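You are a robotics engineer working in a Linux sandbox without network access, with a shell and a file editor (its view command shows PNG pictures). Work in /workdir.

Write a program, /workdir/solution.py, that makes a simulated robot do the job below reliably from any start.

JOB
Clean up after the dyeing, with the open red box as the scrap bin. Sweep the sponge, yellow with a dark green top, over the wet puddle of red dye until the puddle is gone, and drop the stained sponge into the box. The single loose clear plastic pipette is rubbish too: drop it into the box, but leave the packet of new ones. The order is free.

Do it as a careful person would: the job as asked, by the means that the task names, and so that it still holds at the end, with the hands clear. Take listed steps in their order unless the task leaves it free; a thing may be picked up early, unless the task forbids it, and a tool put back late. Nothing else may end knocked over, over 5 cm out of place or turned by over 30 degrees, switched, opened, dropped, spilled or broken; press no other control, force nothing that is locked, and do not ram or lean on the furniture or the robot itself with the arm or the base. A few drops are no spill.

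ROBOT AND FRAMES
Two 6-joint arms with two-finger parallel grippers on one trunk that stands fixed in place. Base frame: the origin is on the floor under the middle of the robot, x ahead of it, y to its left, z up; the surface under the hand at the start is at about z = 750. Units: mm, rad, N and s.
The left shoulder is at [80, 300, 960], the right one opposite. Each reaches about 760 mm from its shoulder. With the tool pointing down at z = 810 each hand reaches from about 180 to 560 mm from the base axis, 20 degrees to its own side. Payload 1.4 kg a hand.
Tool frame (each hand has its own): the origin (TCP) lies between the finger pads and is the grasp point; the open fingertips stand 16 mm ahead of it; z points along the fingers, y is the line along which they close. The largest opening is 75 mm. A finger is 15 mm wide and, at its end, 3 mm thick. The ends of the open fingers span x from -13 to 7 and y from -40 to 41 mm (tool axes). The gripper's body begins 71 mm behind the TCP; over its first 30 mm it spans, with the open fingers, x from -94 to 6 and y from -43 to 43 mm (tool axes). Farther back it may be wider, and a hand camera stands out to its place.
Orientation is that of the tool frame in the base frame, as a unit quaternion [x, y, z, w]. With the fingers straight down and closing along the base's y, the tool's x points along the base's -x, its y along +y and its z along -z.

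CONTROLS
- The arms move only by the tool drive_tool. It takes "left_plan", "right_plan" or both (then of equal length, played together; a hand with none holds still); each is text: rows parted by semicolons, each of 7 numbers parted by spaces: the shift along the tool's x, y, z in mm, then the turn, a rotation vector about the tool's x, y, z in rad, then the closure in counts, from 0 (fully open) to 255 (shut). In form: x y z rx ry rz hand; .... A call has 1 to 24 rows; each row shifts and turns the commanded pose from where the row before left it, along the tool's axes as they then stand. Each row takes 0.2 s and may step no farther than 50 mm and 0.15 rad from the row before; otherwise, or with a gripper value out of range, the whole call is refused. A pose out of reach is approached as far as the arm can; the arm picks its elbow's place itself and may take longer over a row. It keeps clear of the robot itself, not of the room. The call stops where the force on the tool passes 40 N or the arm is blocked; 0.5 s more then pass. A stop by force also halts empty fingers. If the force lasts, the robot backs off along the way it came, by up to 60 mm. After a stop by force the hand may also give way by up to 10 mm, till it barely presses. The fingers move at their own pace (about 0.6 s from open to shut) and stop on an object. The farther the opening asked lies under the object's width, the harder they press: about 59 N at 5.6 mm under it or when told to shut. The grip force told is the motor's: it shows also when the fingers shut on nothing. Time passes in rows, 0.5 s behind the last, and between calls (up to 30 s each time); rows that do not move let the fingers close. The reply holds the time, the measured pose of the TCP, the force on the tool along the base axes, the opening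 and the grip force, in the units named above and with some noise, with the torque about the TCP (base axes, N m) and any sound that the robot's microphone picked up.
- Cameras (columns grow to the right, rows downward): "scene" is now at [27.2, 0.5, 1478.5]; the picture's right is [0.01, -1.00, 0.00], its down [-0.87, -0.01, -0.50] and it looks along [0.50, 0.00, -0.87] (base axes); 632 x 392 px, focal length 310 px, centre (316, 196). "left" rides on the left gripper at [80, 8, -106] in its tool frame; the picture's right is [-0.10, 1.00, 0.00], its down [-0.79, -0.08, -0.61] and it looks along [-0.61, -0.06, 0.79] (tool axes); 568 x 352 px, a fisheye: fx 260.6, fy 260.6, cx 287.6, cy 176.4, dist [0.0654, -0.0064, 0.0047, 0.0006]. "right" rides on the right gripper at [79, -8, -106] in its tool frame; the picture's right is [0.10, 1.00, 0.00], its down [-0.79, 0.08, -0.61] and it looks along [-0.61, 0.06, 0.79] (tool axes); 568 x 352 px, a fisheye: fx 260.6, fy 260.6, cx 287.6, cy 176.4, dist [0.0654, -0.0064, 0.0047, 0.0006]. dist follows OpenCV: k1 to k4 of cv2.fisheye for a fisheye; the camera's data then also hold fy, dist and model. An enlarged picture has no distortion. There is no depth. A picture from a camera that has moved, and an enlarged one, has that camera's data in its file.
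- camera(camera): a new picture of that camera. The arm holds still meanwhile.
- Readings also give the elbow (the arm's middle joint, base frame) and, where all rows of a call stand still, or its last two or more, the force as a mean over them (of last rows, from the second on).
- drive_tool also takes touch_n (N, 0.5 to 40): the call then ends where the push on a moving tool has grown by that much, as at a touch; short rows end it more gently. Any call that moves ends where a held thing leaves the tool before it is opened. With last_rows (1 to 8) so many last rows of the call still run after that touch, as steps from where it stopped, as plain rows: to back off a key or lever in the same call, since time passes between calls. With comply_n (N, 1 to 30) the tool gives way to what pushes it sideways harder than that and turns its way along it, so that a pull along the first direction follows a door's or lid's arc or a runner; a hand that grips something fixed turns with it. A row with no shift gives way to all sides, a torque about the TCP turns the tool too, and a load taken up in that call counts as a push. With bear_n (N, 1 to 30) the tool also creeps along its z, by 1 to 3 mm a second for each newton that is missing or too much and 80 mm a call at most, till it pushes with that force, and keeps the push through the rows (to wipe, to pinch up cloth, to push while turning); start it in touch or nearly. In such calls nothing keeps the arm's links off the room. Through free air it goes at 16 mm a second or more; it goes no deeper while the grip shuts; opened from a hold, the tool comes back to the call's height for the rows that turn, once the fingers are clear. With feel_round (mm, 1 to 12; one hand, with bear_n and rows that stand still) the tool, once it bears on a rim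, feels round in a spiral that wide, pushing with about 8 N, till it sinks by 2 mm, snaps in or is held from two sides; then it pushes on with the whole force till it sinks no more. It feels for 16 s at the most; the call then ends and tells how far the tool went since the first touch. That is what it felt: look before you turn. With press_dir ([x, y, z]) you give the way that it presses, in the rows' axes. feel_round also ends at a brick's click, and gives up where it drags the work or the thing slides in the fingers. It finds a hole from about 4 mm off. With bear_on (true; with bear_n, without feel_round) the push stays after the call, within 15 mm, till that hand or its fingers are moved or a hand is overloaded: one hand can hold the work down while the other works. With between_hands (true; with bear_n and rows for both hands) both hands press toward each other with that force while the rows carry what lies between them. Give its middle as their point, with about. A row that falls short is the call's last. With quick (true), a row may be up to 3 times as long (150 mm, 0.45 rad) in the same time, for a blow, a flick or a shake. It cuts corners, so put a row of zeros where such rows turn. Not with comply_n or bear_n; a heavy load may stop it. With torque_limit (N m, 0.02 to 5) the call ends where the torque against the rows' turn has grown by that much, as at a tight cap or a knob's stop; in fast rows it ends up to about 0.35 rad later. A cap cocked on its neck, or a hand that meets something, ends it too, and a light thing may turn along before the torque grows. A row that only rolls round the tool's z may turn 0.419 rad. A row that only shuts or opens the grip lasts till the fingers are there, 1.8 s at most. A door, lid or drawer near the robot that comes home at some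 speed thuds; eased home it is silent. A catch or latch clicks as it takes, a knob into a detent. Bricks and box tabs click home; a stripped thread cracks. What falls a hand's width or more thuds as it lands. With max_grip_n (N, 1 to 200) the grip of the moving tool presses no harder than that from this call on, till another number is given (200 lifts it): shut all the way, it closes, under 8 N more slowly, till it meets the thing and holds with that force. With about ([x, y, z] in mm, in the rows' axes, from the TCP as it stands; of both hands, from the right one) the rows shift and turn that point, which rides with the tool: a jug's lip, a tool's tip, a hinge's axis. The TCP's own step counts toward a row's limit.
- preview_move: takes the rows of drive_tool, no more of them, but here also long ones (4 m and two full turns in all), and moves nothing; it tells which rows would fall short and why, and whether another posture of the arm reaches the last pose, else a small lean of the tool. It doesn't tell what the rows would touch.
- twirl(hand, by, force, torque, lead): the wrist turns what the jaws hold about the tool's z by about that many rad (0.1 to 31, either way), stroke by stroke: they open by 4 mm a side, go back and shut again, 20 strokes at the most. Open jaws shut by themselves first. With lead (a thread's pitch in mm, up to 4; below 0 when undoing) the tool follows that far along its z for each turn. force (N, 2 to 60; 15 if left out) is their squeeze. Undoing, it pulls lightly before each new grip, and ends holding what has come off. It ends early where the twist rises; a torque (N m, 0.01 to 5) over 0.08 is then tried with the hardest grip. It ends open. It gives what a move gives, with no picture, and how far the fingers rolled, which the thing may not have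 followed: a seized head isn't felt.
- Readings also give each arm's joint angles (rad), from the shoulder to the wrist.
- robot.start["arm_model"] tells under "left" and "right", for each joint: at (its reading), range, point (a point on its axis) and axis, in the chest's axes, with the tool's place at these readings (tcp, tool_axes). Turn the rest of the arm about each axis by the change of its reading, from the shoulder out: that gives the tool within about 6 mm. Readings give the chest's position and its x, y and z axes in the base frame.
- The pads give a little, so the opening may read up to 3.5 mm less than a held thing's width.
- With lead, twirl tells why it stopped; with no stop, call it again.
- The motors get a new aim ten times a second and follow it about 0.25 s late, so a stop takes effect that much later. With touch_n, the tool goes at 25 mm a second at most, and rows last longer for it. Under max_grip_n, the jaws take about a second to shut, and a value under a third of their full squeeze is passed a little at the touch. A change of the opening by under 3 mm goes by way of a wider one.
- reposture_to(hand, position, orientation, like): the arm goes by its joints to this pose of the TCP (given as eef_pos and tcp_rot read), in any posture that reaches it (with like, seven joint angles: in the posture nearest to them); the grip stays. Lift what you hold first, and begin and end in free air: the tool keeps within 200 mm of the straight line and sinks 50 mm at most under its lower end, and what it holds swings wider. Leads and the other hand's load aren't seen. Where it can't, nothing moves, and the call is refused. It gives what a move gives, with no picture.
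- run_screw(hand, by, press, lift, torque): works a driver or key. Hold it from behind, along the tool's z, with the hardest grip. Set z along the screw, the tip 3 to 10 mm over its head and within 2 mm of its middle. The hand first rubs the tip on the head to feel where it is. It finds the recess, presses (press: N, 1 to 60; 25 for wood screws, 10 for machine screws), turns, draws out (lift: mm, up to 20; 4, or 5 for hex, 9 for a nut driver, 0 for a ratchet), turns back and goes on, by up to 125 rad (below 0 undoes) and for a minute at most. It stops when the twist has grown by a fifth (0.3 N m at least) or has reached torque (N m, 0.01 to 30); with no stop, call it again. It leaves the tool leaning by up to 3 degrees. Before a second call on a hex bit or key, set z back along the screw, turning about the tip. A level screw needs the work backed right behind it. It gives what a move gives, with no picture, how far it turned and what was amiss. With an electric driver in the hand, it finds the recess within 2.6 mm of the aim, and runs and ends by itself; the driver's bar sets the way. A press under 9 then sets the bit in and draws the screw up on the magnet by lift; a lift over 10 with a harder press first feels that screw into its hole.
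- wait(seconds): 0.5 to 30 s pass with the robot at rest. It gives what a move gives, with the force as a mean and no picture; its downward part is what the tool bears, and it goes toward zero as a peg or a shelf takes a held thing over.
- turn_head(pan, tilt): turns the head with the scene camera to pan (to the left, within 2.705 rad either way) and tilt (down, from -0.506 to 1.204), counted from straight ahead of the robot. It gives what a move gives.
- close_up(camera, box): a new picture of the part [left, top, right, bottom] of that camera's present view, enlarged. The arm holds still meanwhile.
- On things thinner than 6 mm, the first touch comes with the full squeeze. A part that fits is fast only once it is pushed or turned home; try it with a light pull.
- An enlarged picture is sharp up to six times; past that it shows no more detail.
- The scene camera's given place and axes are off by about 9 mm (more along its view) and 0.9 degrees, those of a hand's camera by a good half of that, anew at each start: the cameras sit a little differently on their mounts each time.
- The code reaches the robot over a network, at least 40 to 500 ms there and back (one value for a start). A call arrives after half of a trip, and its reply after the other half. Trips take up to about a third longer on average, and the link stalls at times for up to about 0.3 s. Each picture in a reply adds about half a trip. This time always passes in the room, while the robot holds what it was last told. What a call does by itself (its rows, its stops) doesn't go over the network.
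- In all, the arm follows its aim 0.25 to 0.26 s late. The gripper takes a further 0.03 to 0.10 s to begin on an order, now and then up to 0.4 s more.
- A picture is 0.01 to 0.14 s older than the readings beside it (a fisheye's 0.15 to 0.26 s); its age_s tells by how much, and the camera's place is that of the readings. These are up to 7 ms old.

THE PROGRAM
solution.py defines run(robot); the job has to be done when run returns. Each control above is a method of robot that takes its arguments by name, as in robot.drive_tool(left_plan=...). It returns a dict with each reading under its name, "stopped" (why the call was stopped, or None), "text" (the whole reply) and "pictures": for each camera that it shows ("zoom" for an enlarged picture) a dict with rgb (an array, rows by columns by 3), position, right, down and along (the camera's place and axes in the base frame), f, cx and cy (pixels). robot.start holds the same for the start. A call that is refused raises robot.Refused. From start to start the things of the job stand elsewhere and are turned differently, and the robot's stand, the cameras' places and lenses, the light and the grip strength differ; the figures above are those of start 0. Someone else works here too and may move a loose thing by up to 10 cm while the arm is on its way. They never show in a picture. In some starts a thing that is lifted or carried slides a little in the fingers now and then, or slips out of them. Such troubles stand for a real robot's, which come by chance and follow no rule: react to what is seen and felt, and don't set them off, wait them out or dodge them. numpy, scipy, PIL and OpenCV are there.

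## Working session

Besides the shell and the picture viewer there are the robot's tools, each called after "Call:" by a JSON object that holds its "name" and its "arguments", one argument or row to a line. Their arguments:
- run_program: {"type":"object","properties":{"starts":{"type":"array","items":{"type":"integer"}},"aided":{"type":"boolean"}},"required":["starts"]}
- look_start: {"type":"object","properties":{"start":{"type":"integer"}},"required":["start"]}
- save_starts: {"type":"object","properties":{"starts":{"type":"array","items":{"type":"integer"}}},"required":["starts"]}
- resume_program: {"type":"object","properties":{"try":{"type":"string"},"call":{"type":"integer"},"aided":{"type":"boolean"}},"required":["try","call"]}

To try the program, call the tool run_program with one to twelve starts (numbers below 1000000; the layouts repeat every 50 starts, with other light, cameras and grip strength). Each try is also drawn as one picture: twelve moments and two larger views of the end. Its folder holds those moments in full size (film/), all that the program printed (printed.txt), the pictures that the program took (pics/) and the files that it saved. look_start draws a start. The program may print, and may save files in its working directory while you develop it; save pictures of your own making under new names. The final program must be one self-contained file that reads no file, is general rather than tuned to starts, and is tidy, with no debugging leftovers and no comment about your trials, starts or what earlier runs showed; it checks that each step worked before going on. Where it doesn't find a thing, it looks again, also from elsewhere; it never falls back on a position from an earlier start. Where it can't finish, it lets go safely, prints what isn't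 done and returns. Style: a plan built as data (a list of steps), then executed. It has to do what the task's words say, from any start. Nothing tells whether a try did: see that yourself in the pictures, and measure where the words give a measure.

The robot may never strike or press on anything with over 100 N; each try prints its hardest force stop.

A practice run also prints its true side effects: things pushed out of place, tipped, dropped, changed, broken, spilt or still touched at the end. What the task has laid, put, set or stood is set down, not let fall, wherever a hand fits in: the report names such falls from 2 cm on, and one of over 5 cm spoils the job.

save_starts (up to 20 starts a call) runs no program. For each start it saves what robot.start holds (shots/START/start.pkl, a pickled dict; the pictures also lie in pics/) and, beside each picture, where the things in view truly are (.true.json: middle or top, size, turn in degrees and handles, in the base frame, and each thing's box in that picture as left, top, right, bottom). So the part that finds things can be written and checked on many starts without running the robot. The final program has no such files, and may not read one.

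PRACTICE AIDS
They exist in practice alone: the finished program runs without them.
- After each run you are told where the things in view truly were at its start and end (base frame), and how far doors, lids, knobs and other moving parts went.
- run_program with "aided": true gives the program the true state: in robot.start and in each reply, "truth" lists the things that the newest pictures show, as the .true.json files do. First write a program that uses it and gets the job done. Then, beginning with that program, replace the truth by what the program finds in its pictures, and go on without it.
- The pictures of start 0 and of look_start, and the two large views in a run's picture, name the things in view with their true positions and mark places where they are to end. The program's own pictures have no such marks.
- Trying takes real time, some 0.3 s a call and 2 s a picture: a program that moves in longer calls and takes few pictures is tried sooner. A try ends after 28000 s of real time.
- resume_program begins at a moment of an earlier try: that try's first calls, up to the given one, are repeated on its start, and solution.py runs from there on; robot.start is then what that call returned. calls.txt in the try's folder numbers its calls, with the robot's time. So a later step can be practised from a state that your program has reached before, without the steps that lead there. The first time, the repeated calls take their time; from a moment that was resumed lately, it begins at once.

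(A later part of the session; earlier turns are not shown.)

View /workdir/out/m.png

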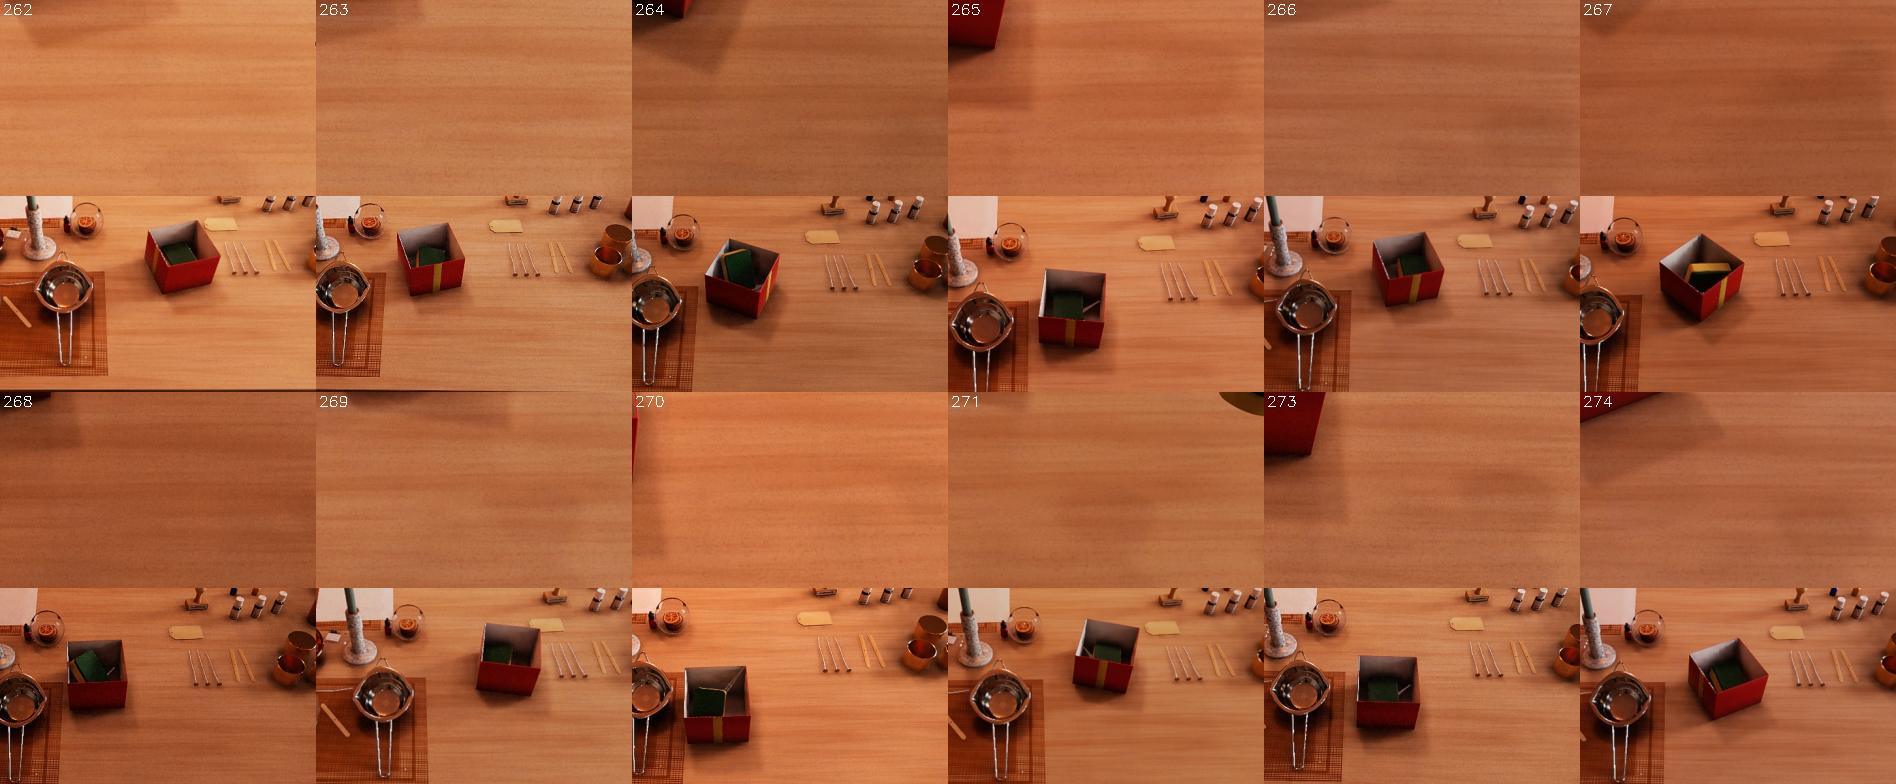

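Call:
{"name": "run_program", "arguments": {
  "starts": [36,37,38,39,40,41,42,43,44,45,46,47]
}}

```text
start 36: the program ran to its end; ended at 352 s after 204 calls; force stops 0; side effects: none; picture: runs/047_start36/film.png
truly, at the start (base frame, mm): sponge middle [497.0, -89.0, 766.0]; gift box middle [724.0, -128.0, 798.0], turned 97.0 degrees; pipette middle [594.0, 162.0, 758.0], turned 33.0 degrees; spice mould middle [525.0, 325.0, 760.0], turned -90.0 degrees; square glass middle [610.0, 251.0, 780.0], turned -93.0 degrees; place mat middle [577.0, 199.0, 751.0], turned -90.0 degrees; paper cup middle [642.0, 339.0, 796.0], turned 108.0 degrees; wooden wick holder middle [598.0, 185.0, 752.0], turned 38.0 degrees; fragrance bottle cap middle [667.0, 404.0, 806.0], turned -98.0 degrees; fragrance bottle middle [667.0, 404.0, 780.0], turned -98.0 degrees; long candle wick middle [682.0, 234.0, 757.0], turned -85.0 degrees; melting pot middle [588.0, 68.0, 773.0], turned -89.0 degrees; paper towel middle [521.0, 594.0, 751.0], its own corners [[412.0, 483.0, 754.0], [628.0, 481.0, 753.0], [630.0, 706.0, 757.0], [414.0, 708.0, 754.0]], 100% lying open; paper towel middle [531.0, 605.0, 750.0], its own corners [[471.0, 462.0, 750.0], [677.0, 552.0, 750.0], [591.0, 749.0, 752.0], [385.0, 659.0, 748.0]], 100% lying open; short candle wick middle [780.0, -354.0, 756.0], turned 0.0 degrees; short candle wick middle [780.0, -380.0, 756.0], turned 3.0 degrees
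truly, at the end (base frame, mm): sponge middle [737.0, -118.0, 797.0]; gift box middle [724.0, -128.0, 798.0], turned 96.0 degrees; pipette middle [731.0, -130.0, 761.0], turned 52.0 degrees; spice mould middle [526.0, 323.0, 760.0], turned -90.0 degrees; paper towel middle [521.0, 594.0, 751.0], its own corners [[412.0, 483.0, 754.0], [628.0, 481.0, 753.0], [630.0, 706.0, 757.0], [414.0, 708.0, 754.0]], 100% lying open; paper towel middle [531.0, 605.0, 750.0], its own corners [[471.0, 462.0, 750.0], [677.0, 552.0, 750.0], [591.0, 749.0, 752.0], [385.0, 659.0, 748.0]], 100% lying open; paper cup middle [643.0, 338.0, 796.0], turned 108.0 degrees; fragrance bottle cap middle [668.0, 403.0, 806.0], turned -98.0 degrees; square glass middle [612.0, 249.0, 780.0], turned -92.0 degrees; fragrance bottle middle [668.0, 403.0, 780.0], turned -98.0 degrees; place mat middle [580.0, 198.0, 751.0], turned -90.0 degrees
find the box: done
drop the pipette into the box: done
wipe up the puddle: done
drop the sponge into the box: done
let go and move the hands clear: done

start 37: the program ran to its end; ended at 342 s after 186 calls; force stops 0; side effects: none; picture: runs/047_start37/film.png
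truly, at the start (base frame, mm): sponge middle [409.0, -109.0, 766.0]; gift box middle [634.0, -65.0, 798.0], turned -155.0 degrees; pipette middle [544.0, 212.0, 758.0], turned 33.0 degrees; spice mould middle [475.0, 375.0, 760.0], turned -90.0 degrees; place mat middle [527.0, 249.0, 751.0], turned -90.0 degrees; square glass middle [560.0, 301.0, 780.0], turned -93.0 degrees; wooden wick holder middle [548.0, 235.0, 752.0], turned 38.0 degrees; paper cup middle [592.0, 389.0, 796.0], turned 108.0 degrees; melting pot middle [538.0, 118.0, 773.0], turned -89.0 degrees; long candle wick middle [632.0, 284.0, 757.0], turned -85.0 degrees; short candle wick middle [730.0, -304.0, 756.0], turned 0.0 degrees; short candle wick middle [730.0, -330.0, 756.0], turned 3.0 degrees; short candle wick middle [730.0, -355.0, 756.0], turned 6.0 degrees; paper towel middle [471.0, 644.0, 751.0], its own corners [[362.0, 533.0, 754.0], [578.0, 531.0, 753.0], [580.0, 756.0, 757.0], [364.0, 758.0, 754.0]], 100% lying open; taper candle middle [763.0, 197.0, 962.0], turned -90.0 degrees; wooden wick holder middle [740.0, -415.0, 751.0], turned -2.0 degrees
truly, at the end (base frame, mm): sponge middle [649.0, -85.0, 776.0]; gift box middle [635.0, -67.0, 798.0], turned -156.0 degrees; pipette middle [639.0, -68.0, 761.0], turned -22.0 degrees; spice mould middle [478.0, 377.0, 760.0], turned -91.0 degrees; paper towel middle [471.0, 644.0, 751.0], its own corners [[362.0, 533.0, 754.0], [578.0, 531.0, 753.0], [580.0, 756.0, 757.0], [364.0, 758.0, 754.0]], 100% lying open; paper towel middle [481.0, 655.0, 750.0], its own corners [[421.0, 512.0, 750.0], [627.0, 602.0, 750.0], [541.0, 799.0, 752.0], [335.0, 709.0, 748.0]], 100% lying open; paper cup middle [594.0, 390.0, 796.0],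 turned 108.0 degrees; square glass middle [562.0, 302.0, 780.0], turned -92.0 degrees; place mat middle [530.0, 251.0, 751.0], turned -90.0 degrees; fragrance bottle cap middle [619.0, 456.0, 806.0], turned -98.0 degrees; fragrance bottle middle [619.0, 456.0, 780.0], turned -98.0 degrees; wooden wick holder middle [552.0, 238.0, 752.0], turned 36.0 degrees; long candle wick middle [635.0, 286.0, 757.0], turned -85.0 degrees
drop the pipette into the box: the pipette is not where it was
find the box: done
drop the pipette into the box: done
wipe up the puddle: done
drop the sponge into the box: done
let go and move the hands clear: done

start 38: the program ran to its end; ended at 268 s after 139 calls; force stops 0; side effects: none; picture: runs/047_start38/film.png
truly, at the start (base frame, mm): sponge middle [423.0, -121.0, 766.0]; gift box middle [668.0, -159.0, 798.0], turned -127.0 degrees; pipette middle [544.0, 212.0, 758.0], turned 33.0 degrees; spice mould middle [475.0, 375.0, 760.0], turned -90.0 degrees; place mat middle [527.0, 249.0, 751.0], turned -90.0 degrees; square glass middle [560.0, 301.0, 780.0], turned -93.0 degrees; wooden wick holder middle [548.0, 235.0, 752.0], turned 38.0 degrees; paper cup middle [592.0, 389.0, 796.0], turned 108.0 degrees; melting pot middle [538.0, 118.0, 773.0], turned -89.0 degrees; long candle wick middle [632.0, 284.0, 757.0], turned -85.0 degrees; short candle wick middle [730.0, -304.0, 756.0], turned 0.0 degrees; short candle wick middle [730.0, -330.0, 756.0], turned 3.0 degrees; short candle wick middle [730.0, -355.0, 756.0], turned 6.0 degrees; paper towel middle [471.0, 644.0, 751.0], its own corners [[362.0, 533.0, 754.0], [578.0, 531.0, 753.0], [580.0, 756.0, 757.0], [364.0, 758.0, 754.0]], 100%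 lying open; taper candle middle [763.0, 197.0, 962.0], turned -90.0 degrees; wooden wick holder middle [740.0, -415.0, 751.0], turned -2.0 degrees
truly, at the end (base frame, mm): sponge middle [658.0, -166.0, 777.0]; gift box middle [668.0, -160.0, 798.0], turned -128.0 degrees; pipette middle [676.0, -168.0, 761.0], turned -88.0 degrees; spice mould middle [476.0, 373.0, 760.0], turned -90.0 degrees; paper towel middle [471.0, 644.0, 751.0], its own corners [[362.0, 533.0, 754.0], [578.0, 531.0, 753.0], [580.0, 756.0, 757.0], [364.0, 758.0, 754.0]], 100% lying open; paper towel middle [481.0, 655.0, 750.0], its own corners [[421.0, 512.0, 750.0], [627.0, 602.0, 750.0], [541.0, 799.0, 752.0], [335.0, 709.0, 748.0]], 100% lying open; paper cup middle [592.0, 387.0, 796.0], turned 108.0 degrees; square glass middle [561.0, 299.0, 780.0], turned -92.0 degrees; fragrance bottle cap middle [618.0, 452.0, 806.0], turned -98.0 degrees; place mat middle [528.0, 247.0, 751.0], turned -90.0 degrees; fragrance bottle middle [618.0, 452.0, 780.0], turned -98.0 degrees; wooden wick holder middle [550.0, 233.0, 752.0], turned 39.0 degrees; long candle wick middle [633.0, 283.0, 757.0], turned -85.0 degrees
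find the box: done
drop the pipette into the box: done
wipe up the puddle: done
drop the sponge into the box: done
let go and move the hands clear: done

start 39: the program ran to its end; ended at 274 s after 133 calls; force stops 0; side effects: none; picture: runs/047_start39/film.png
truly, at the start (base frame, mm): sponge middle [340.0, -116.0, 766.0]; gift box middle [639.0, -105.0, 798.0], turned 174.0 degrees; pipette middle [494.0, 212.0, 758.0], turned 33.0 degrees; spice mould middle [425.0, 375.0, 760.0], turned -90.0 degrees; square glass middle [510.0, 301.0, 780.0], turned -93.0 degrees; place mat middle [477.0, 249.0, 751.0], turned -90.0 degrees; wooden wick holder middle [498.0, 235.0, 752.0], turned 38.0 degrees; paper cup middle [542.0, 389.0, 796.0], turned 108.0 degrees; long candle wick middle [582.0, 284.0, 757.0], turned -85.0 degrees; melting pot middle [488.0, 118.0, 773.0], turned -89.0 degrees; short candle wick middle [680.0, -304.0, 756.0], turned 0.0 degrees; short candle wick middle [680.0, -330.0, 756.0], turned 3.0 degrees; short candle wick middle [680.0, -355.0, 756.0], turned 6.0 degrees; taper candle middle [713.0, 197.0, 962.0], turned -90.0 degrees; wooden wick holder middle [690.0, -415.0, 751.0], turned -2.0 degrees; leaf mould middle [708.0, 365.0, 755.0], turned -50.0 degrees
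truly, at the end (base frame, mm): sponge middle [646.0, -100.0, 778.0]; gift box middle [639.0, -105.0, 798.0], turned 174.0 degrees; pipette middle [639.0, -110.0, 757.0], turned -48.0 degrees; spice mould middle [426.0, 372.0, 760.0], turned -90.0 degrees; paper towel middle [421.0, 644.0, 751.0], its own corners [[312.0, 533.0, 754.0], [528.0, 531.0, 753.0], [530.0, 756.0, 757.0], [314.0, 758.0, 754.0]], 100% lying open; paper cup middle [543.0, 386.0, 796.0], turned 108.0 degrees; paper towel middle [431.0, 655.0, 750.0], its own corners [[371.0, 512.0, 750.0], [577.0, 602.0, 750.0], [491.0, 799.0, 752.0], [285.0, 709.0, 748.0]], 100% lying open; fragrance bottle cap middle [568.0, 451.0, 806.0], turned -98.0 degrees; square glass middle [511.0, 298.0, 780.0], turned -92.0 degrees; fragrance bottle middle [568.0, 451.0, 780.0], turned -98.0 degrees; place mat middle [479.0, 246.0, 751.0], turned -90.0 degrees; wooden wick holder middle [500.0, 232.0, 752.0], turned 38.0 degrees; long candle wick middle [584.0, 282.0, 757.0], turned -84.0 degrees; candle tin middle [650.0, -530.0, 773.0], turned -90.0 degrees; melting pot middle [491.0, 117.0, 773.0], turned -89.0 degrees; short candle wick middle [680.0, -355.0, 756.0], turned 6.0 degrees
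find the box: done
drop the pipette into the box: done
wipe up the puddle: done
drop the sponge into the box: done
let go and move the hands clear: done

start 40: the program ran to its end; ended at 277 s after 138 calls; force stops 0; side effects: none; picture: runs/047_start40/film.png
truly, at the start (base frame, mm): sponge middle [452.0, -128.0, 766.0]; gift box middle [586.0, -134.0, 798.0], turned 2.0 degrees; pipette middle [594.0, 162.0, 758.0], turned 33.0 degrees; spice mould middle [525.0, 325.0, 760.0], turned -90.0 degrees; square glass middle [610.0, 251.0, 780.0], turned -93.0 degrees; place mat middle [577.0, 199.0, 751.0], turned -90.0 degrees; paper cup middle [642.0, 339.0, 796.0], turned 108.0 degrees; wooden wick holder middle [598.0, 185.0, 752.0], turned 38.0 degrees; long candle wick middle [682.0, 234.0, 757.0], turned -85.0 degrees; melting pot middle [588.0, 68.0, 773.0], turned -89.0 degrees; paper towel middle [521.0, 594.0, 751.0], its own corners [[412.0, 483.0, 754.0], [628.0, 481.0, 753.0], [630.0, 706.0, 757.0], [414.0, 708.0, 754.0]], 100% lying open; paper towel middle [531.0, 605.0, 750.0], its own corners [[471.0, 462.0, 750.0], [677.0, 552.0, 750.0], [591.0, 749.0, 752.0], [385.0, 659.0, 748.0]], 100% lying open; leaf mould middle [808.0, 315.0, 755.0], turned -50.0 degrees; christmas mould middle [804.0, 367.0, 778.0], turned -104.0 degrees; oval dish middle [817.0, 384.0, 770.0], turned -100.0 degrees; taper candle middle [813.0, 147.0, 962.0], turned -90.0 degrees
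truly, at the end (base frame, mm): sponge middle [598.0, -126.0, 777.0]; gift box middle [586.0, -134.0, 798.0], turned 2.0 degrees; pipette middle [586.0, -137.0, 761.0], turned -43.0 degrees; spice mould middle [526.0, 321.0, 760.0], turned -90.0 degrees; paper towel middle [521.0, 594.0, 751.0], its own corners [[412.0, 483.0, 754.0], [628.0, 481.0, 753.0], [630.0, 706.0, 757.0], [414.0, 708.0, 754.0]], 100% lying open; paper towel middle [531.0, 605.0, 750.0], its own corners [[471.0, 462.0, 750.0], [677.0, 552.0, 750.0], [591.0, 749.0, 752.0], [385.0, 659.0, 748.0]], 100% lying open; paper cup middle [643.0, 336.0, 796.0], turned 108.0 degrees; fragrance bottle cap middle [668.0, 401.0, 806.0], turned -98.0 degrees; square glass middle [611.0, 248.0, 780.0], turned -92.0 degrees; fragrance bottle middle [668.0, 401.0, 780.0], turned -98.0 degrees; place mat middle [580.0, 196.0, 751.0], turned -90.0 degrees
find the box: done
drop the pipette into the box: done
wipe up the puddle: done
drop the sponge into the box: done
let go and move the hands clear: done

start 41: the program ran to its end; ended at 306 s after 176 calls; force stops 0; side effects: none; picture: runs/047_start41/film.png
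truly, at the start (base frame, mm): sponge middle [526.0, -67.0, 766.0]; gift box middle [681.0, -54.0, 798.0], turned 67.0 degrees; pipette middle [594.0, 262.0, 758.0], turned 33.0 degrees; spice mould middle [525.0, 425.0, 760.0], turned -90.0 degrees; place mat middle [577.0, 299.0, 751.0], turned -90.0 degrees; wooden wick holder middle [598.0, 285.0, 752.0], turned 38.0 degrees; square glass middle [610.0, 351.0, 780.0], turned -93.0 degrees; melting pot middle [588.0, 168.0, 773.0], turned -89.0 degrees; paper cup middle [642.0, 439.0, 796.0], turned 108.0 degrees; long candle wick middle [682.0, 334.0, 757.0], turned -85.0 degrees; short candle wick middle [780.0, -305.0, 756.0], turned 6.0 degrees; short candle wick middle [780.0, -254.0, 756.0], turned 0.0 degrees; candle tin middle [750.0, -480.0, 773.0], turned -90.0 degrees; wooden wick holder middle [790.0, -365.0, 751.0], turned -2.0 degrees; taper candle middle [813.0, 247.0, 962.0], turned -90.0 degrees; wooden wick holder middle [790.0, -395.0, 751.0], turned 5.0 degrees
truly, at the end (base frame, mm): sponge middle [702.0, -46.0, 805.0]; gift box middle [681.0, -54.0, 798.0], turned 67.0 degrees; pipette middle [681.0, -59.0, 760.0], turned -66.0 degrees; spice mould middle [525.0, 425.0, 760.0], turned -91.0 degrees; place mat middle [577.0, 300.0, 751.0], turned -90.0 degrees; square glass middle [609.0, 351.0, 780.0], turned -93.0 degrees; paper cup middle [642.0, 439.0, 796.0], turned 108.0 degrees; paper towel middle [521.0, 694.0, 751.0], its own corners [[412.0, 583.0, 754.0], [628.0, 581.0, 753.0], [630.0, 806.0, 757.0], [414.0, 808.0, 754.0]], 100% lying open; wooden wick holder middle [598.0, 285.0, 752.0], turned 38.0 degrees; paper towel middle [531.0, 705.0, 750.0], its own corners [[471.0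, 562.0, 750.0], [677.0, 652.0, 750.0], [591.0, 849.0, 752.0], [385.0, 759.0, 748.0]], 100% lying open; fragrance bottle cap middle [667.0, 504.0, 806.0], turned -98.0 degrees; fragrance bottle middle [667.0, 504.0, 780.0], turned -98.0 degrees
find the box: done
drop the pipette into the box: done
wipe up the puddle: done
drop the sponge into the box: done
let go and move the hands clear: done

start 42: the program ran to its end; ended at 432 s after 233 calls; force stops 0; side effects: none; picture: runs/047_start42/film.png
truly, at the start (base frame, mm): sponge middle [439.0, -38.0, 766.0]; gift box middle [728.0, -87.0, 798.0], turned 173.0 degrees; pipette middle [594.0, 212.0, 758.0], turned 33.0 degrees; spice mould middle [525.0, 375.0, 760.0], turned -90.0 degrees; place mat middle [577.0, 249.0, 751.0], turned -90.0 degrees; square glass middle [610.0, 301.0, 780.0], turned -93.0 degrees; wooden wick holder middle [598.0, 235.0, 752.0], turned 38.0 degrees; paper cup middle [642.0, 389.0, 796.0], turned 108.0 degrees; melting pot middle [588.0, 118.0, 773.0], turned -89.0 degrees; long candle wick middle [682.0, 284.0, 757.0], turned -85.0 degrees; paper towel middle [521.0, 644.0, 751.0], its own corners [[412.0, 533.0, 754.0], [628.0, 531.0, 753.0], [630.0, 756.0, 757.0], [414.0, 758.0, 754.0]], 100% lying open; short candle wick middle [780.0, -304.0, 756.0], turned 0.0 degrees; short candle wick middle [780.0, -330.0, 756.0], turned 3.0 degrees; short candle wick middle [780.0, -355.0, 756.0], turned 6.0 degrees; paper towel middle [531.0, 655.0, 750.0], its own corners [[471.0, 512.0, 750.0], [677.0, 602.0, 750.0], [591.0, 799.0, 752.0], [385.0, 709.0, 748.0]], 100% lying open; wooden wick holder middle [790.0, -415.0, 751.0], turned -2.0 degrees
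truly, at the end (base frame, mm): sponge middle [742.0, -91.0, 787.0]; gift box middle [728.0, -87.0, 798.0], turned 173.0 degrees; pipette middle [731.0, -58.0, 798.0], turned 21.0 degrees; spice mould middle [526.0, 375.0, 760.0], turned -91.0 degrees; paper towel middle [521.0, 644.0, 751.0], its own corners [[412.0, 533.0, 754.0], [628.0, 531.0, 753.0], [630.0, 756.0, 757.0], [414.0, 758.0, 754.0]], 100% lying open; paper towel middle [531.0, 655.0, 750.0], its own corners [[471.0, 512.0, 750.0], [677.0, 602.0, 750.0], [591.0, 799.0, 752.0], [385.0, 709.0, 748.0]], 100% lying open; square glass middle [610.0, 303.0, 780.0], turned -91.0 degrees; paper cup middle [643.0, 389.0, 796.0], turned 108.0 degrees; place mat middle [579.0, 250.0, 751.0], turned -90.0 degrees; fragrance bottle cap middle [669.0, 454.0, 806.0], turned -98.0 degrees; wooden wick holder middle [600.0, 235.0, 752.0], turned 38.0 degrees; fragrance bottle middle [669.0, 454.0, 780.0], turned -98.0 degrees
drop the pipette into the box: the pipette is not where it was
find the box: done
drop the pipette into the box: done
wipe up the puddle: done
drop the sponge into the box: done
let go and move the hands clear: done

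start 43: the program ran to its end; ended at 291 s after 137 calls; force stops 0; side effects: none; picture: runs/047_start43/film.png
truly, at the start (base frame, mm): sponge middle [340.0, -43.0, 766.0]; gift box middle [643.0, -92.0, 798.0], turned -50.0 degrees; pipette middle [494.0, 212.0, 758.0], turned 33.0 degrees; spice mould middle [425.0, 375.0, 760.0], turned -90.0 degrees; square glass middle [510.0, 301.0, 780.0], turned -93.0 degrees; place mat middle [477.0, 249.0, 751.0], turned -90.0 degrees; wooden wick holder middle [498.0, 235.0, 752.0], turned 38.0 degrees; paper cup middle [542.0, 389.0, 796.0], turned 108.0 degrees; long candle wick middle [582.0, 284.0, 757.0], turned -85.0 degrees; melting pot middle [488.0, 118.0, 773.0], turned -89.0 degrees; short candle wick middle [680.0, -304.0, 756.0], turned 0.0 degrees; short candle wick middle [680.0, -330.0, 756.0], turned 3.0 degrees; short candle wick middle [680.0, -355.0, 756.0], turned 6.0 degrees; taper candle middle [713.0, 197.0, 962.0], turned -90.0 degrees; wooden wick holder middle [690.0, -415.0, 751.0], turned -2.0 degrees; leaf mould middle [708.0, 365.0, 755.0], turned -50.0 degrees
truly, at the end (base frame, mm): sponge middle [655.0, -102.0, 777.0]; gift box middle [643.0, -92.0, 798.0], turned -50.0 degrees; pipette middle [648.0, -93.0, 761.0], turned -4.0 degrees; spice mould middle [426.0, 372.0, 760.0], turned -90.0 degrees; paper towel middle [421.0, 644.0, 751.0], its own corners [[312.0, 533.0, 754.0], [528.0, 531.0, 753.0], [530.0, 756.0, 757.0], [314.0, 758.0, 754.0]], 100% lying open; paper cup middle [543.0, 386.0, 796.0], turned 108.0 degrees; paper towel middle [431.0, 655.0, 750.0], its own corners [[371.0, 512.0, 750.0], [577.0, 602.0, 750.0], [491.0, 799.0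, 752.0], [285.0, 709.0, 748.0]], 100% lying open; fragrance bottle cap middle [568.0, 451.0, 806.0], turned -98.0 degrees; square glass middle [511.0, 298.0, 780.0], turned -92.0 degrees; fragrance bottle middle [568.0, 451.0, 780.0], turned -98.0 degrees; place mat middle [479.0, 246.0, 751.0], turned -90.0 degrees; wooden wick holder middle [500.0, 232.0, 752.0], turned 39.0 degrees; long candle wick middle [584.0, 282.0, 757.0], turned -84.0 degrees; candle tin middle [650.0, -530.0, 773.0], turned -90.0 degrees; melting pot middle [490.0, 116.0, 773.0], turned -89.0 degrees; short candle wick middle [680.0, -355.0, 756.0], turned 6.0 degrees
find the box: done
drop the pipette into the box: done
wipe up the puddle: done
drop the sponge into the box: done
let go and move the hands clear: done

start 44: the program ran to its end; ended at 313 s after 146 calls; force stops 0; side effects: none; picture: runs/047_start44/film.png
truly, at the start (base frame, mm): sponge middle [400.0, 15.0, 766.0]; gift box middle [582.0, -34.0, 798.0], turned 177.0 degrees; pipette middle [544.0, 262.0, 758.0], turned 33.0 degrees; place mat middle [527.0, 299.0, 751.0], turned -90.0 degrees; spice mould middle [475.0, 425.0, 760.0], turned -90.0 degrees; wooden wick holder middle [548.0, 285.0, 752.0], turned 38.0 degrees; square glass middle [560.0, 351.0, 780.0], turned -93.0 degrees; melting pot middle [538.0, 168.0, 773.0], turned -89.0 degrees; paper cup middle [592.0, 439.0, 796.0], turned 108.0 degrees; long candle wick middle [632.0, 334.0, 757.0], turned -85.0 degrees; fragrance bottle cap middle [617.0, 504.0, 806.0], turned -98.0 degrees; fragrance bottle middle [617.0, 504.0, 780.0], turned -98.0 degrees; short candle wick middle [730.0, -305.0, 756.0], turned 6.0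 degrees; short candle wick middle [730.0, -280.0, 756.0], turned 3.0 degrees; short candle wick middle [730.0, -254.0, 756.0], turned 0.0 degrees; candle tin middle [700.0, -480.0, 773.0], turned -90.0 degrees
truly, at the end (base frame, mm): sponge middle [597.0, -25.0, 775.0]; gift box middle [583.0, -34.0, 798.0], turned 177.0 degrees; pipette middle [573.0, -35.0, 760.0], turned -55.0 degrees; spice mould middle [476.0, 421.0, 760.0], turned -90.0 degrees; square glass middle [561.0, 348.0, 780.0], turned -92.0 degrees; paper cup middle [593.0, 435.0, 796.0], turned 108.0 degrees; place mat middle [530.0, 295.0, 751.0], turned -90.0 degrees; wooden wick holder middle [551.0, 282.0, 752.0], turned 39.0 degrees; paper towel middle [471.0, 694.0, 751.0], its own corners [[362.0, 583.0, 754.0], [578.0, 581.0, 753.0], [580.0, 806.0, 757.0], [364.0, 808.0, 754.0]], 100% lying open; fragrance bottle cap middle [618.0, 501.0, 806.0], turned -98.0 degrees; fragrance bottle middle [618.0, 501.0, 780.0], turned -98.0 degrees; paper towel middle [481.0, 705.0, 750.0], its own corners [[421.0, 562.0, 750.0], [627.0, 652.0, 750.0], [541.0, 849.0, 752.0], [335.0, 759.0, 748.0]], 100% lying open; long candle wick middle [634.0, 331.0, 757.0], turned -84.0 degrees; melting pot middle [541.0, 166.0, 773.0], turned -89.0 degrees
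find the box: done
drop the pipette into the box: done
wipe up the puddle: done
drop the sponge into the box: done
let go and move the hands clear: done

start 45: the program ran to its end; ended at 294 s after 146 calls; force stops 0; side effects: none; picture: runs/047_start45/film.png
truly, at the start (base frame, mm): sponge middle [418.0, -98.0, 766.0]; gift box middle [698.0, -66.0, 798.0], turned 2.0 degrees; pipette middle [544.0, 212.0, 758.0], turned 33.0 degrees; spice mould middle [475.0, 375.0, 760.0], turned -90.0 degrees; place mat middle [527.0, 249.0, 751.0], turned -90.0 degrees; square glass middle [560.0, 301.0, 780.0], turned -93.0 degrees; wooden wick holder middle [548.0, 235.0, 752.0], turned 38.0 degrees; paper cup middle [592.0, 389.0, 796.0], turned 108.0 degrees; melting pot middle [538.0, 118.0, 773.0], turned -89.0 degrees; long candle wick middle [632.0, 284.0, 757.0], turned -85.0 degrees; short candle wick middle [730.0, -304.0, 756.0], turned 0.0 degrees; short candle wick middle [730.0, -330.0, 756.0], turned 3.0 degrees; short candle wick middle [730.0, -355.0, 756.0], turned 6.0 degrees; paper towel middle [471.0, 644.0, 751.0], its own corners [[362.0, 533.0, 754.0], [578.0, 531.0, 753.0], [580.0, 756.0, 757.0], [364.0, 758.0, 754.0]], 100% lying open; taper candle middle [763.0, 197.0, 962.0], turned -90.0 degrees; wooden wick holder middle [740.0, -415.0, 751.0], turned -2.0 degrees
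truly, at the end (base frame, mm): sponge middle [703.0, -50.0, 777.0]; gift box middle [698.0, -66.0, 798.0], turned 3.0 degrees; pipette middle [696.0, -61.0, 761.0], turned -40.0 degrees; spice mould middle [475.0, 374.0, 760.0], turned -90.0 degrees; paper towel middle [471.0, 644.0, 751.0], its own corners [[362.0, 533.0, 754.0], [578.0, 531.0, 753.0], [580.0, 756.0, 757.0], [364.0, 758.0, 754.0]], 100% lying open; paper towel middle [481.0, 655.0, 750.0], its own corners [[421.0, 512.0, 750.0], [627.0, 602.0, 750.0], [541.0, 799.0, 752.0], [335.0, 709.0, 748.0]], 100% lying open; paper cup middle [592.0, 387.0, 796.0], turned 108.0 degrees; square glass middle [560.0, 299.0, 780.0], turned -92.0 degrees; fragrance bottle cap middle [617.0, 453.0, 806.0], turned -98.0 degrees; place mat middle [528.0, 248.0, 751.0], turned -90.0 degrees; fragrance bottle middle [617.0, 453.0, 780.0], turned -98.0 degrees; wooden wick holder middle [549.0, 234.0, 752.0], turned 39.0 degrees; long candle wick middle [633.0, 283.0, 757.0], turned -85.0 degrees
find the box: done
drop the pipette into the box: done
wipe up the puddle: done
drop the sponge into the box: done
let go and move the hands clear: done

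start 46: the program ran to its end; ended at 281 s after 159 calls; force stops 0; side effects: none; picture: runs/047_start46/film.png
truly, at the start (base frame, mm): sponge middle [404.0, -105.0, 766.0]; gift box middle [651.0, -98.0, 798.0], turned 132.0 degrees; pipette middle [544.0, 212.0, 758.0], turned 33.0 degrees; spice mould middle [475.0, 375.0, 760.0], turned -90.0 degrees; place mat middle [527.0, 249.0, 751.0], turned -90.0 degrees; square glass middle [560.0, 301.0, 780.0], turned -93.0 degrees; wooden wick holder middle [548.0, 235.0, 752.0], turned 38.0 degrees; paper cup middle [592.0, 389.0, 796.0], turned 108.0 degrees; melting pot middle [538.0, 118.0, 773.0], turned -89.0 degrees; long candle wick middle [632.0, 284.0, 757.0], turned -85.0 degrees; short candle wick middle [730.0, -304.0, 756.0], turned 0.0 degrees; short candle wick middle [730.0, -330.0, 756.0], turned 3.0 degrees; short candle wick middle [730.0, -355.0, 756.0], turned 6.0 degrees; paper towel middle [471.0, 644.0, 751.0], its own corners [[362.0, 533.0, 754.0], [578.0, 531.0, 753.0], [580.0, 756.0, 757.0], [364.0, 758.0, 754.0]], 100% lying open; wooden wick holder middle [740.0, -415.0, 751.0], turned -2.0 degrees; taper candle middle [763.0, 197.0, 962.0], turned -90.0 degrees
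truly, at the end (base frame, mm): sponge middle [662.0, -93.0, 777.0]; gift box middle [651.0, -98.0, 798.0], turned 132.0 degrees; pipette middle [653.0, -104.0, 761.0], turned -2.0 degrees; spice mould middle [476.0, 372.0, 760.0], turned -90.0 degrees; paper towel middle [471.0, 644.0, 751.0], its own corners [[362.0, 533.0, 754.0], [578.0, 531.0, 753.0], [580.0, 756.0, 757.0], [364.0, 758.0, 754.0]], 100% lying open; paper towel middle [481.0, 655.0, 750.0], its own corners [[421.0, 512.0, 750.0], [627.0, 602.0, 750.0], [541.0, 799.0, 752.0], [335.0, 709.0, 748.0]], 100% lying open; paper cup middle [592.0, 386.0, 796.0], turned 108.0 degrees; square glass middle [561.0, 298.0, 780.0], turned -92.0 degrees; fragrance bottle cap middle [617.0, 451.0, 806.0], turned -98.0 degrees; place mat middle [529.0, 246.0, 751.0], turned -90.0 degrees; fragrance bottle middle [617.0, 451.0, 780.0], turned -98.0 degrees; wooden wick holder middle [550.0, 232.0, 752.0], turned 39.0 degrees; long candle wick middle [633.0, 282.0, 757.0], turned -84.0 degrees
find the box: done
drop the pipette into the box: done
wipe up the puddle: done
drop the sponge into the box: done
let go and move the hands clear: done

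start 47: the program ran to its end; ended at 368 s after 180 calls; force stops 0; side effects: none; picture: runs/047_start47/film.png
truly, at the start (base frame, mm): sponge middle [499.0, -113.0, 766.0]; gift box middle [721.0, -135.0, 798.0], turned 180.0 degrees; pipette middle [594.0, 162.0, 758.0], turned 33.0 degrees; spice mould middle [525.0, 325.0, 760.0], turned -90.0 degrees; square glass middle [610.0, 251.0, 780.0], turned -93.0 degrees; place mat middle [577.0, 199.0, 751.0], turned -90.0 degrees; paper cup middle [642.0, 339.0, 796.0], turned 108.0 degrees; wooden wick holder middle [598.0, 185.0, 752.0], turned 38.0 degrees; long candle wick middle [682.0, 234.0, 757.0], turned -85.0 degrees; melting pot middle [588.0, 68.0, 773.0], turned -89.0 degrees; paper towel middle [521.0, 594.0, 751.0], its own corners [[412.0, 483.0, 754.0], [628.0, 481.0, 753.0], [630.0, 706.0, 757.0], [414.0, 708.0, 754.0]], 100% lying open; paper towel middle [531.0, 605.0, 750.0], its own corners [[471.0, 462.0, 750.0], [677.0, 552.0, 750.0], [591.0, 749.0, 752.0], [385.0, 659.0, 748.0]], 100% lying open; short candle wick middle [780.0, -354.0, 756.0], turned 0.0 degrees; short candle wick middle [780.0, -380.0, 756.0], turned 3.0 degrees; short candle wick middle [780.0, -405.0, 756.0], turned 6.0 degrees; leaf mould middle [808.0, 315.0, 755.0], turned -50.0 degrees
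truly, at the end (base frame, mm): sponge middle [710.0, -108.0, 775.0]; gift box middle [721.0, -135.0, 798.0], turned 180.0 degrees; pipette middle [717.0, -142.0, 760.0], turned 139.0 degrees; spice mould middle [525.0, 325.0, 760.0], turned -90.0 degrees; paper towel middle [521.0, 594.0, 751.0], its own corners [[412.0, 483.0, 754.0], [628.0, 481.0, 753.0], [630.0, 706.0, 757.0], [414.0, 708.0, 754.0]], 100% lying open; paper towel middle [531.0, 605.0, 750.0], its own corners [[471.0, 462.0, 750.0], [677.0, 552.0, 750.0], [591.0, 749.0, 752.0], [385.0, 659.0, 748.0]], 100% lying open; paper cup middle [642.0, 338.0, 796.0], turned 108.0 degrees; fragrance bottle cap middle [667.0, 403.0, 806.0], turned -98.0 degrees; square glass middle [610.0, 250.0, 780.0], turned -92.0 degrees; fragrance bottle middle [667.0, 403.0, 780.0], turned -98.0 degrees; place mat middle [578.0, 199.0, 751.0], turned -90.0 degrees
find the box: done
drop the pipette into the box: done
wipe up the puddle: done
drop the sponge into the box: done
let go and move the hands clear: done
```

```bash
cd /workdir && cmp solution.py dev/final_046.py && echo same && cat dev/evf.py && python3 dev/evf.py 047
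```

```text
same
import sys,glob,json,cv2,numpy as np
V=[]
for run in sorted(glob.glob('/workdir/runs/%s_*'%sys.argv[1]),key=lambda r:int(r.split('start')[1])):
    Z=[(f,json.load(open(f))) for f in sorted(glob.glob(run+'/pics/*_zoom.json'))]
    w=[f for f,j in Z if j['f']>1600][-1]
    a=cv2.resize(cv2.imread(w[:-4]+'png'),(316,196),interpolation=cv2.INTER_AREA)
    b=cv2.resize(cv2.imread(Z[-3][0][:-4]+'png')[0:300,60:544],(316,196),interpolation=cv2.INTER_AREA)
    im=np.vstack([a,b]); cv2.putText(im,run.split('start')[1],(2,14),0,0.5,(255,255,255)); V.append(im)
while len(V)%6: V.append(V[0]*0)
cv2.imwrite('/workdir/out/m.png',np.vstack([np.hstack(V[i:i+6]) for i in range(0,len(V),6)]))
```

View /workdir/out/m.png

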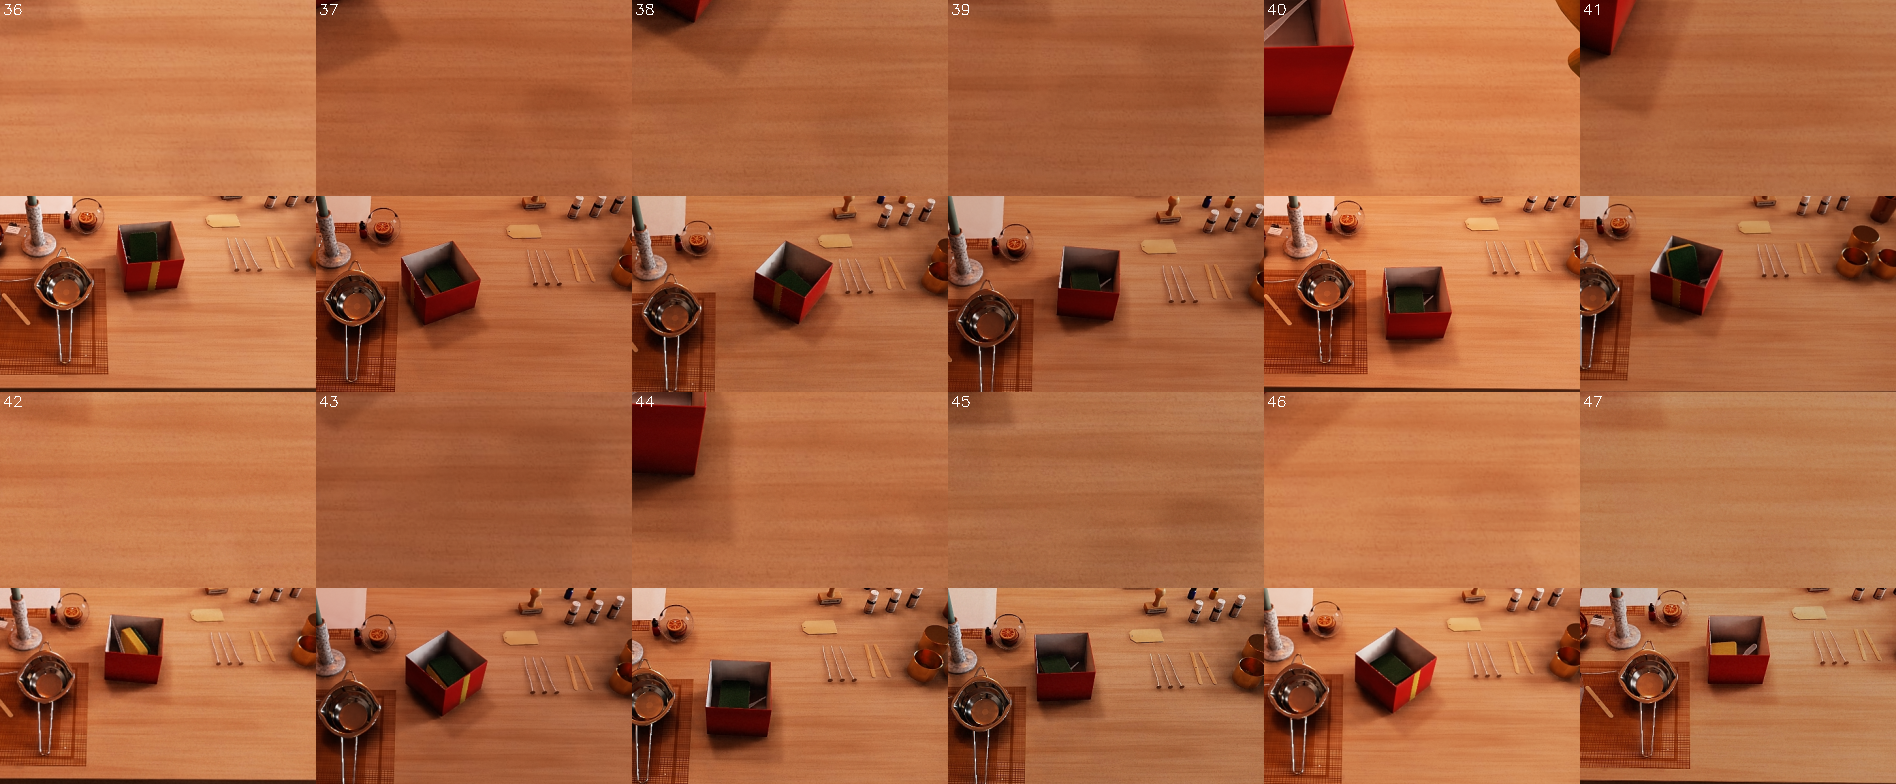

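Call:
{"name": "run_program", "arguments": {
  "starts": [48,49]
}}

```text
start 48: the program ran to its end; ended at 382 s after 181 calls; force stops 0; side effects: none; picture: runs/048_start48/film.png
truly, at the start (base frame, mm): sponge middle [499.0, -93.0, 766.0]; gift box middle [682.0, -114.0, 798.0], turned 106.0 degrees; pipette middle [594.0, 212.0, 758.0], turned 33.0 degrees; spice mould middle [525.0, 375.0, 760.0], turned -90.0 degrees; place mat middle [577.0, 249.0, 751.0], turned -90.0 degrees; square glass middle [610.0, 301.0, 780.0], turned -93.0 degrees; wooden wick holder middle [598.0, 235.0, 752.0], turned 38.0 degrees; paper cup middle [642.0, 389.0, 796.0], turned 108.0 degrees; melting pot middle [588.0, 118.0, 773.0], turned -89.0 degrees; long candle wick middle [682.0, 284.0, 757.0], turned -85.0 degrees; paper towel middle [521.0, 644.0, 751.0], its own corners [[412.0, 533.0, 754.0], [628.0, 531.0, 753.0], [630.0, 756.0, 757.0], [414.0, 758.0, 754.0]], 100% lying open; short candle wick middle [780.0, -304.0, 756.0], turned 0.0 degrees; short candle wick middle [780.0, -330.0, 756.0], turned 3.0 degrees; short candle wick middle [780.0, -355.0, 756.0], turned 6.0 degrees; paper towel middle [531.0, 655.0, 750.0], its own corners [[471.0, 512.0, 750.0], [677.0, 602.0, 750.0], [591.0, 799.0, 752.0], [385.0, 709.0, 748.0]], 100% lying open; wooden wick holder middle [790.0, -415.0, 751.0], turned -2.0 degrees
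truly, at the end (base frame, mm): sponge middle [684.0, -92.0, 777.0]; gift box middle [683.0, -114.0, 798.0], turned 106.0 degrees; pipette middle [680.0, -110.0, 759.0], turned 58.0 degrees; spice mould middle [526.0, 373.0, 760.0], turned -90.0 degrees; paper towel middle [521.0, 644.0, 751.0], its own corners [[412.0, 533.0, 754.0], [628.0, 531.0, 753.0], [630.0, 756.0, 757.0], [414.0, 758.0, 754.0]], 100% lying open; paper towel middle [531.0, 655.0, 750.0], its own corners [[471.0, 512.0, 750.0], [677.0, 602.0, 750.0], [591.0, 799.0, 752.0], [385.0, 709.0, 748.0]], 100% lying open; paper cup middle [643.0, 387.0, 796.0], turned 108.0 degrees; square glass middle [611.0, 299.0, 780.0], turned -92.0 degrees; place mat middle [579.0, 248.0, 751.0], turned -90.0 degrees; fragrance bottle cap middle [668.0, 453.0, 806.0], turned -98.0 degrees; fragrance bottle middle [668.0, 453.0, 780.0], turned -98.0 degrees; wooden wick holder middle [601.0, 233.0, 752.0], turned 39.0 degrees
find the box: done
drop the pipette into the box: done
wipe up the puddle: done
drop the sponge into the box: done
let go and move the hands clear: done

start 49: the program ran to its end; ended at 305 s after 165 calls; force stops 0; side effects: none; picture: runs/048_start49/film.png
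truly, at the start (base frame, mm): sponge middle [442.0, 13.0, 766.0]; gift box middle [672.0, -100.0, 798.0], turned 162.0 degrees; pipette middle [544.0, 262.0, 758.0], turned 33.0 degrees; place mat middle [527.0, 299.0, 751.0], turned -90.0 degrees; spice mould middle [475.0, 425.0, 760.0], turned -90.0 degrees; square glass middle [560.0, 351.0, 780.0], turned -93.0 degrees; wooden wick holder middle [548.0, 285.0, 752.0], turned 38.0 degrees; melting pot middle [538.0, 168.0, 773.0], turned -89.0 degrees; paper cup middle [592.0, 439.0, 796.0], turned 108.0 degrees; long candle wick middle [632.0, 334.0, 757.0], turned -85.0 degrees; fragrance bottle cap middle [617.0, 504.0, 806.0], turned -98.0 degrees; fragrance bottle middle [617.0, 504.0, 780.0], turned -98.0 degrees; short candle wick middle [730.0, -305.0, 756.0], turned 6.0 degrees; short candle wick middle [730.0, -280.0, 756.0], turned 3.0 degrees; short candle wick middle [730.0, -254.0, 756.0], turned 0.0 degrees; candle tin middle [700.0, -480.0, 773.0], turned -90.0 degrees
truly, at the end (base frame, mm): sponge middle [679.0, -100.0, 777.0]; gift box middle [672.0, -100.0, 798.0], turned 162.0 degrees; pipette middle [673.0, -108.0, 761.0], turned -61.0 degrees; spice mould middle [476.0, 422.0, 760.0], turned -90.0 degrees; square glass middle [561.0, 348.0, 780.0], turned -92.0 degrees; paper cup middle [593.0, 436.0, 796.0], turned 108.0 degrees; place mat middle [529.0, 296.0, 751.0], turned -90.0 degrees; paper towel middle [471.0, 694.0, 751.0], its own corners [[362.0, 583.0, 754.0], [578.0, 581.0, 753.0], [580.0, 806.0, 757.0], [364.0, 808.0, 754.0]], 100% lying open; fragrance bottle cap middle [618.0, 501.0, 806.0], turned -98.0 degrees; wooden wick holder middle [550.0, 282.0, 752.0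], turned 39.0 degrees; paper towel middle [481.0, 705.0, 750.0], its own corners [[421.0, 562.0, 750.0], [627.0, 652.0, 750.0], [541.0, 849.0, 752.0], [335.0, 759.0, 748.0]], 100% lying open; fragrance bottle middle [618.0, 501.0, 780.0], turned -98.0 degrees; long candle wick middle [634.0, 332.0, 757.0], turned -84.0 degrees; melting pot middle [541.0, 166.0, 773.0], turned -89.0 degrees
find the box: done
drop the pipette into the box: done
wipe up the puddle: done
drop the sponge into the box: done
let go and move the hands clear: done
```

```bash
cd /workdir && python3 dev/evf.py 048 && cmp solution.py dev/final_046.py && echo same && cat runs/048_start48/printed.txt runs/048_start49/printed.txt && grep -n "truth\|open(\|pickle\|imwrite\|imread" solution.py; wc -l solution.py
```

```text
same
find the box: done
drop the pipette into the box: done
wipe up the puddle: done
drop the sponge into the box: done
let go and move the hands clear: done
find the box: done
drop the pipette into the box: done
wipe up the puddle: done
drop the sponge into the box: done
let go and move the hands clear: done
1431 solution.py
```

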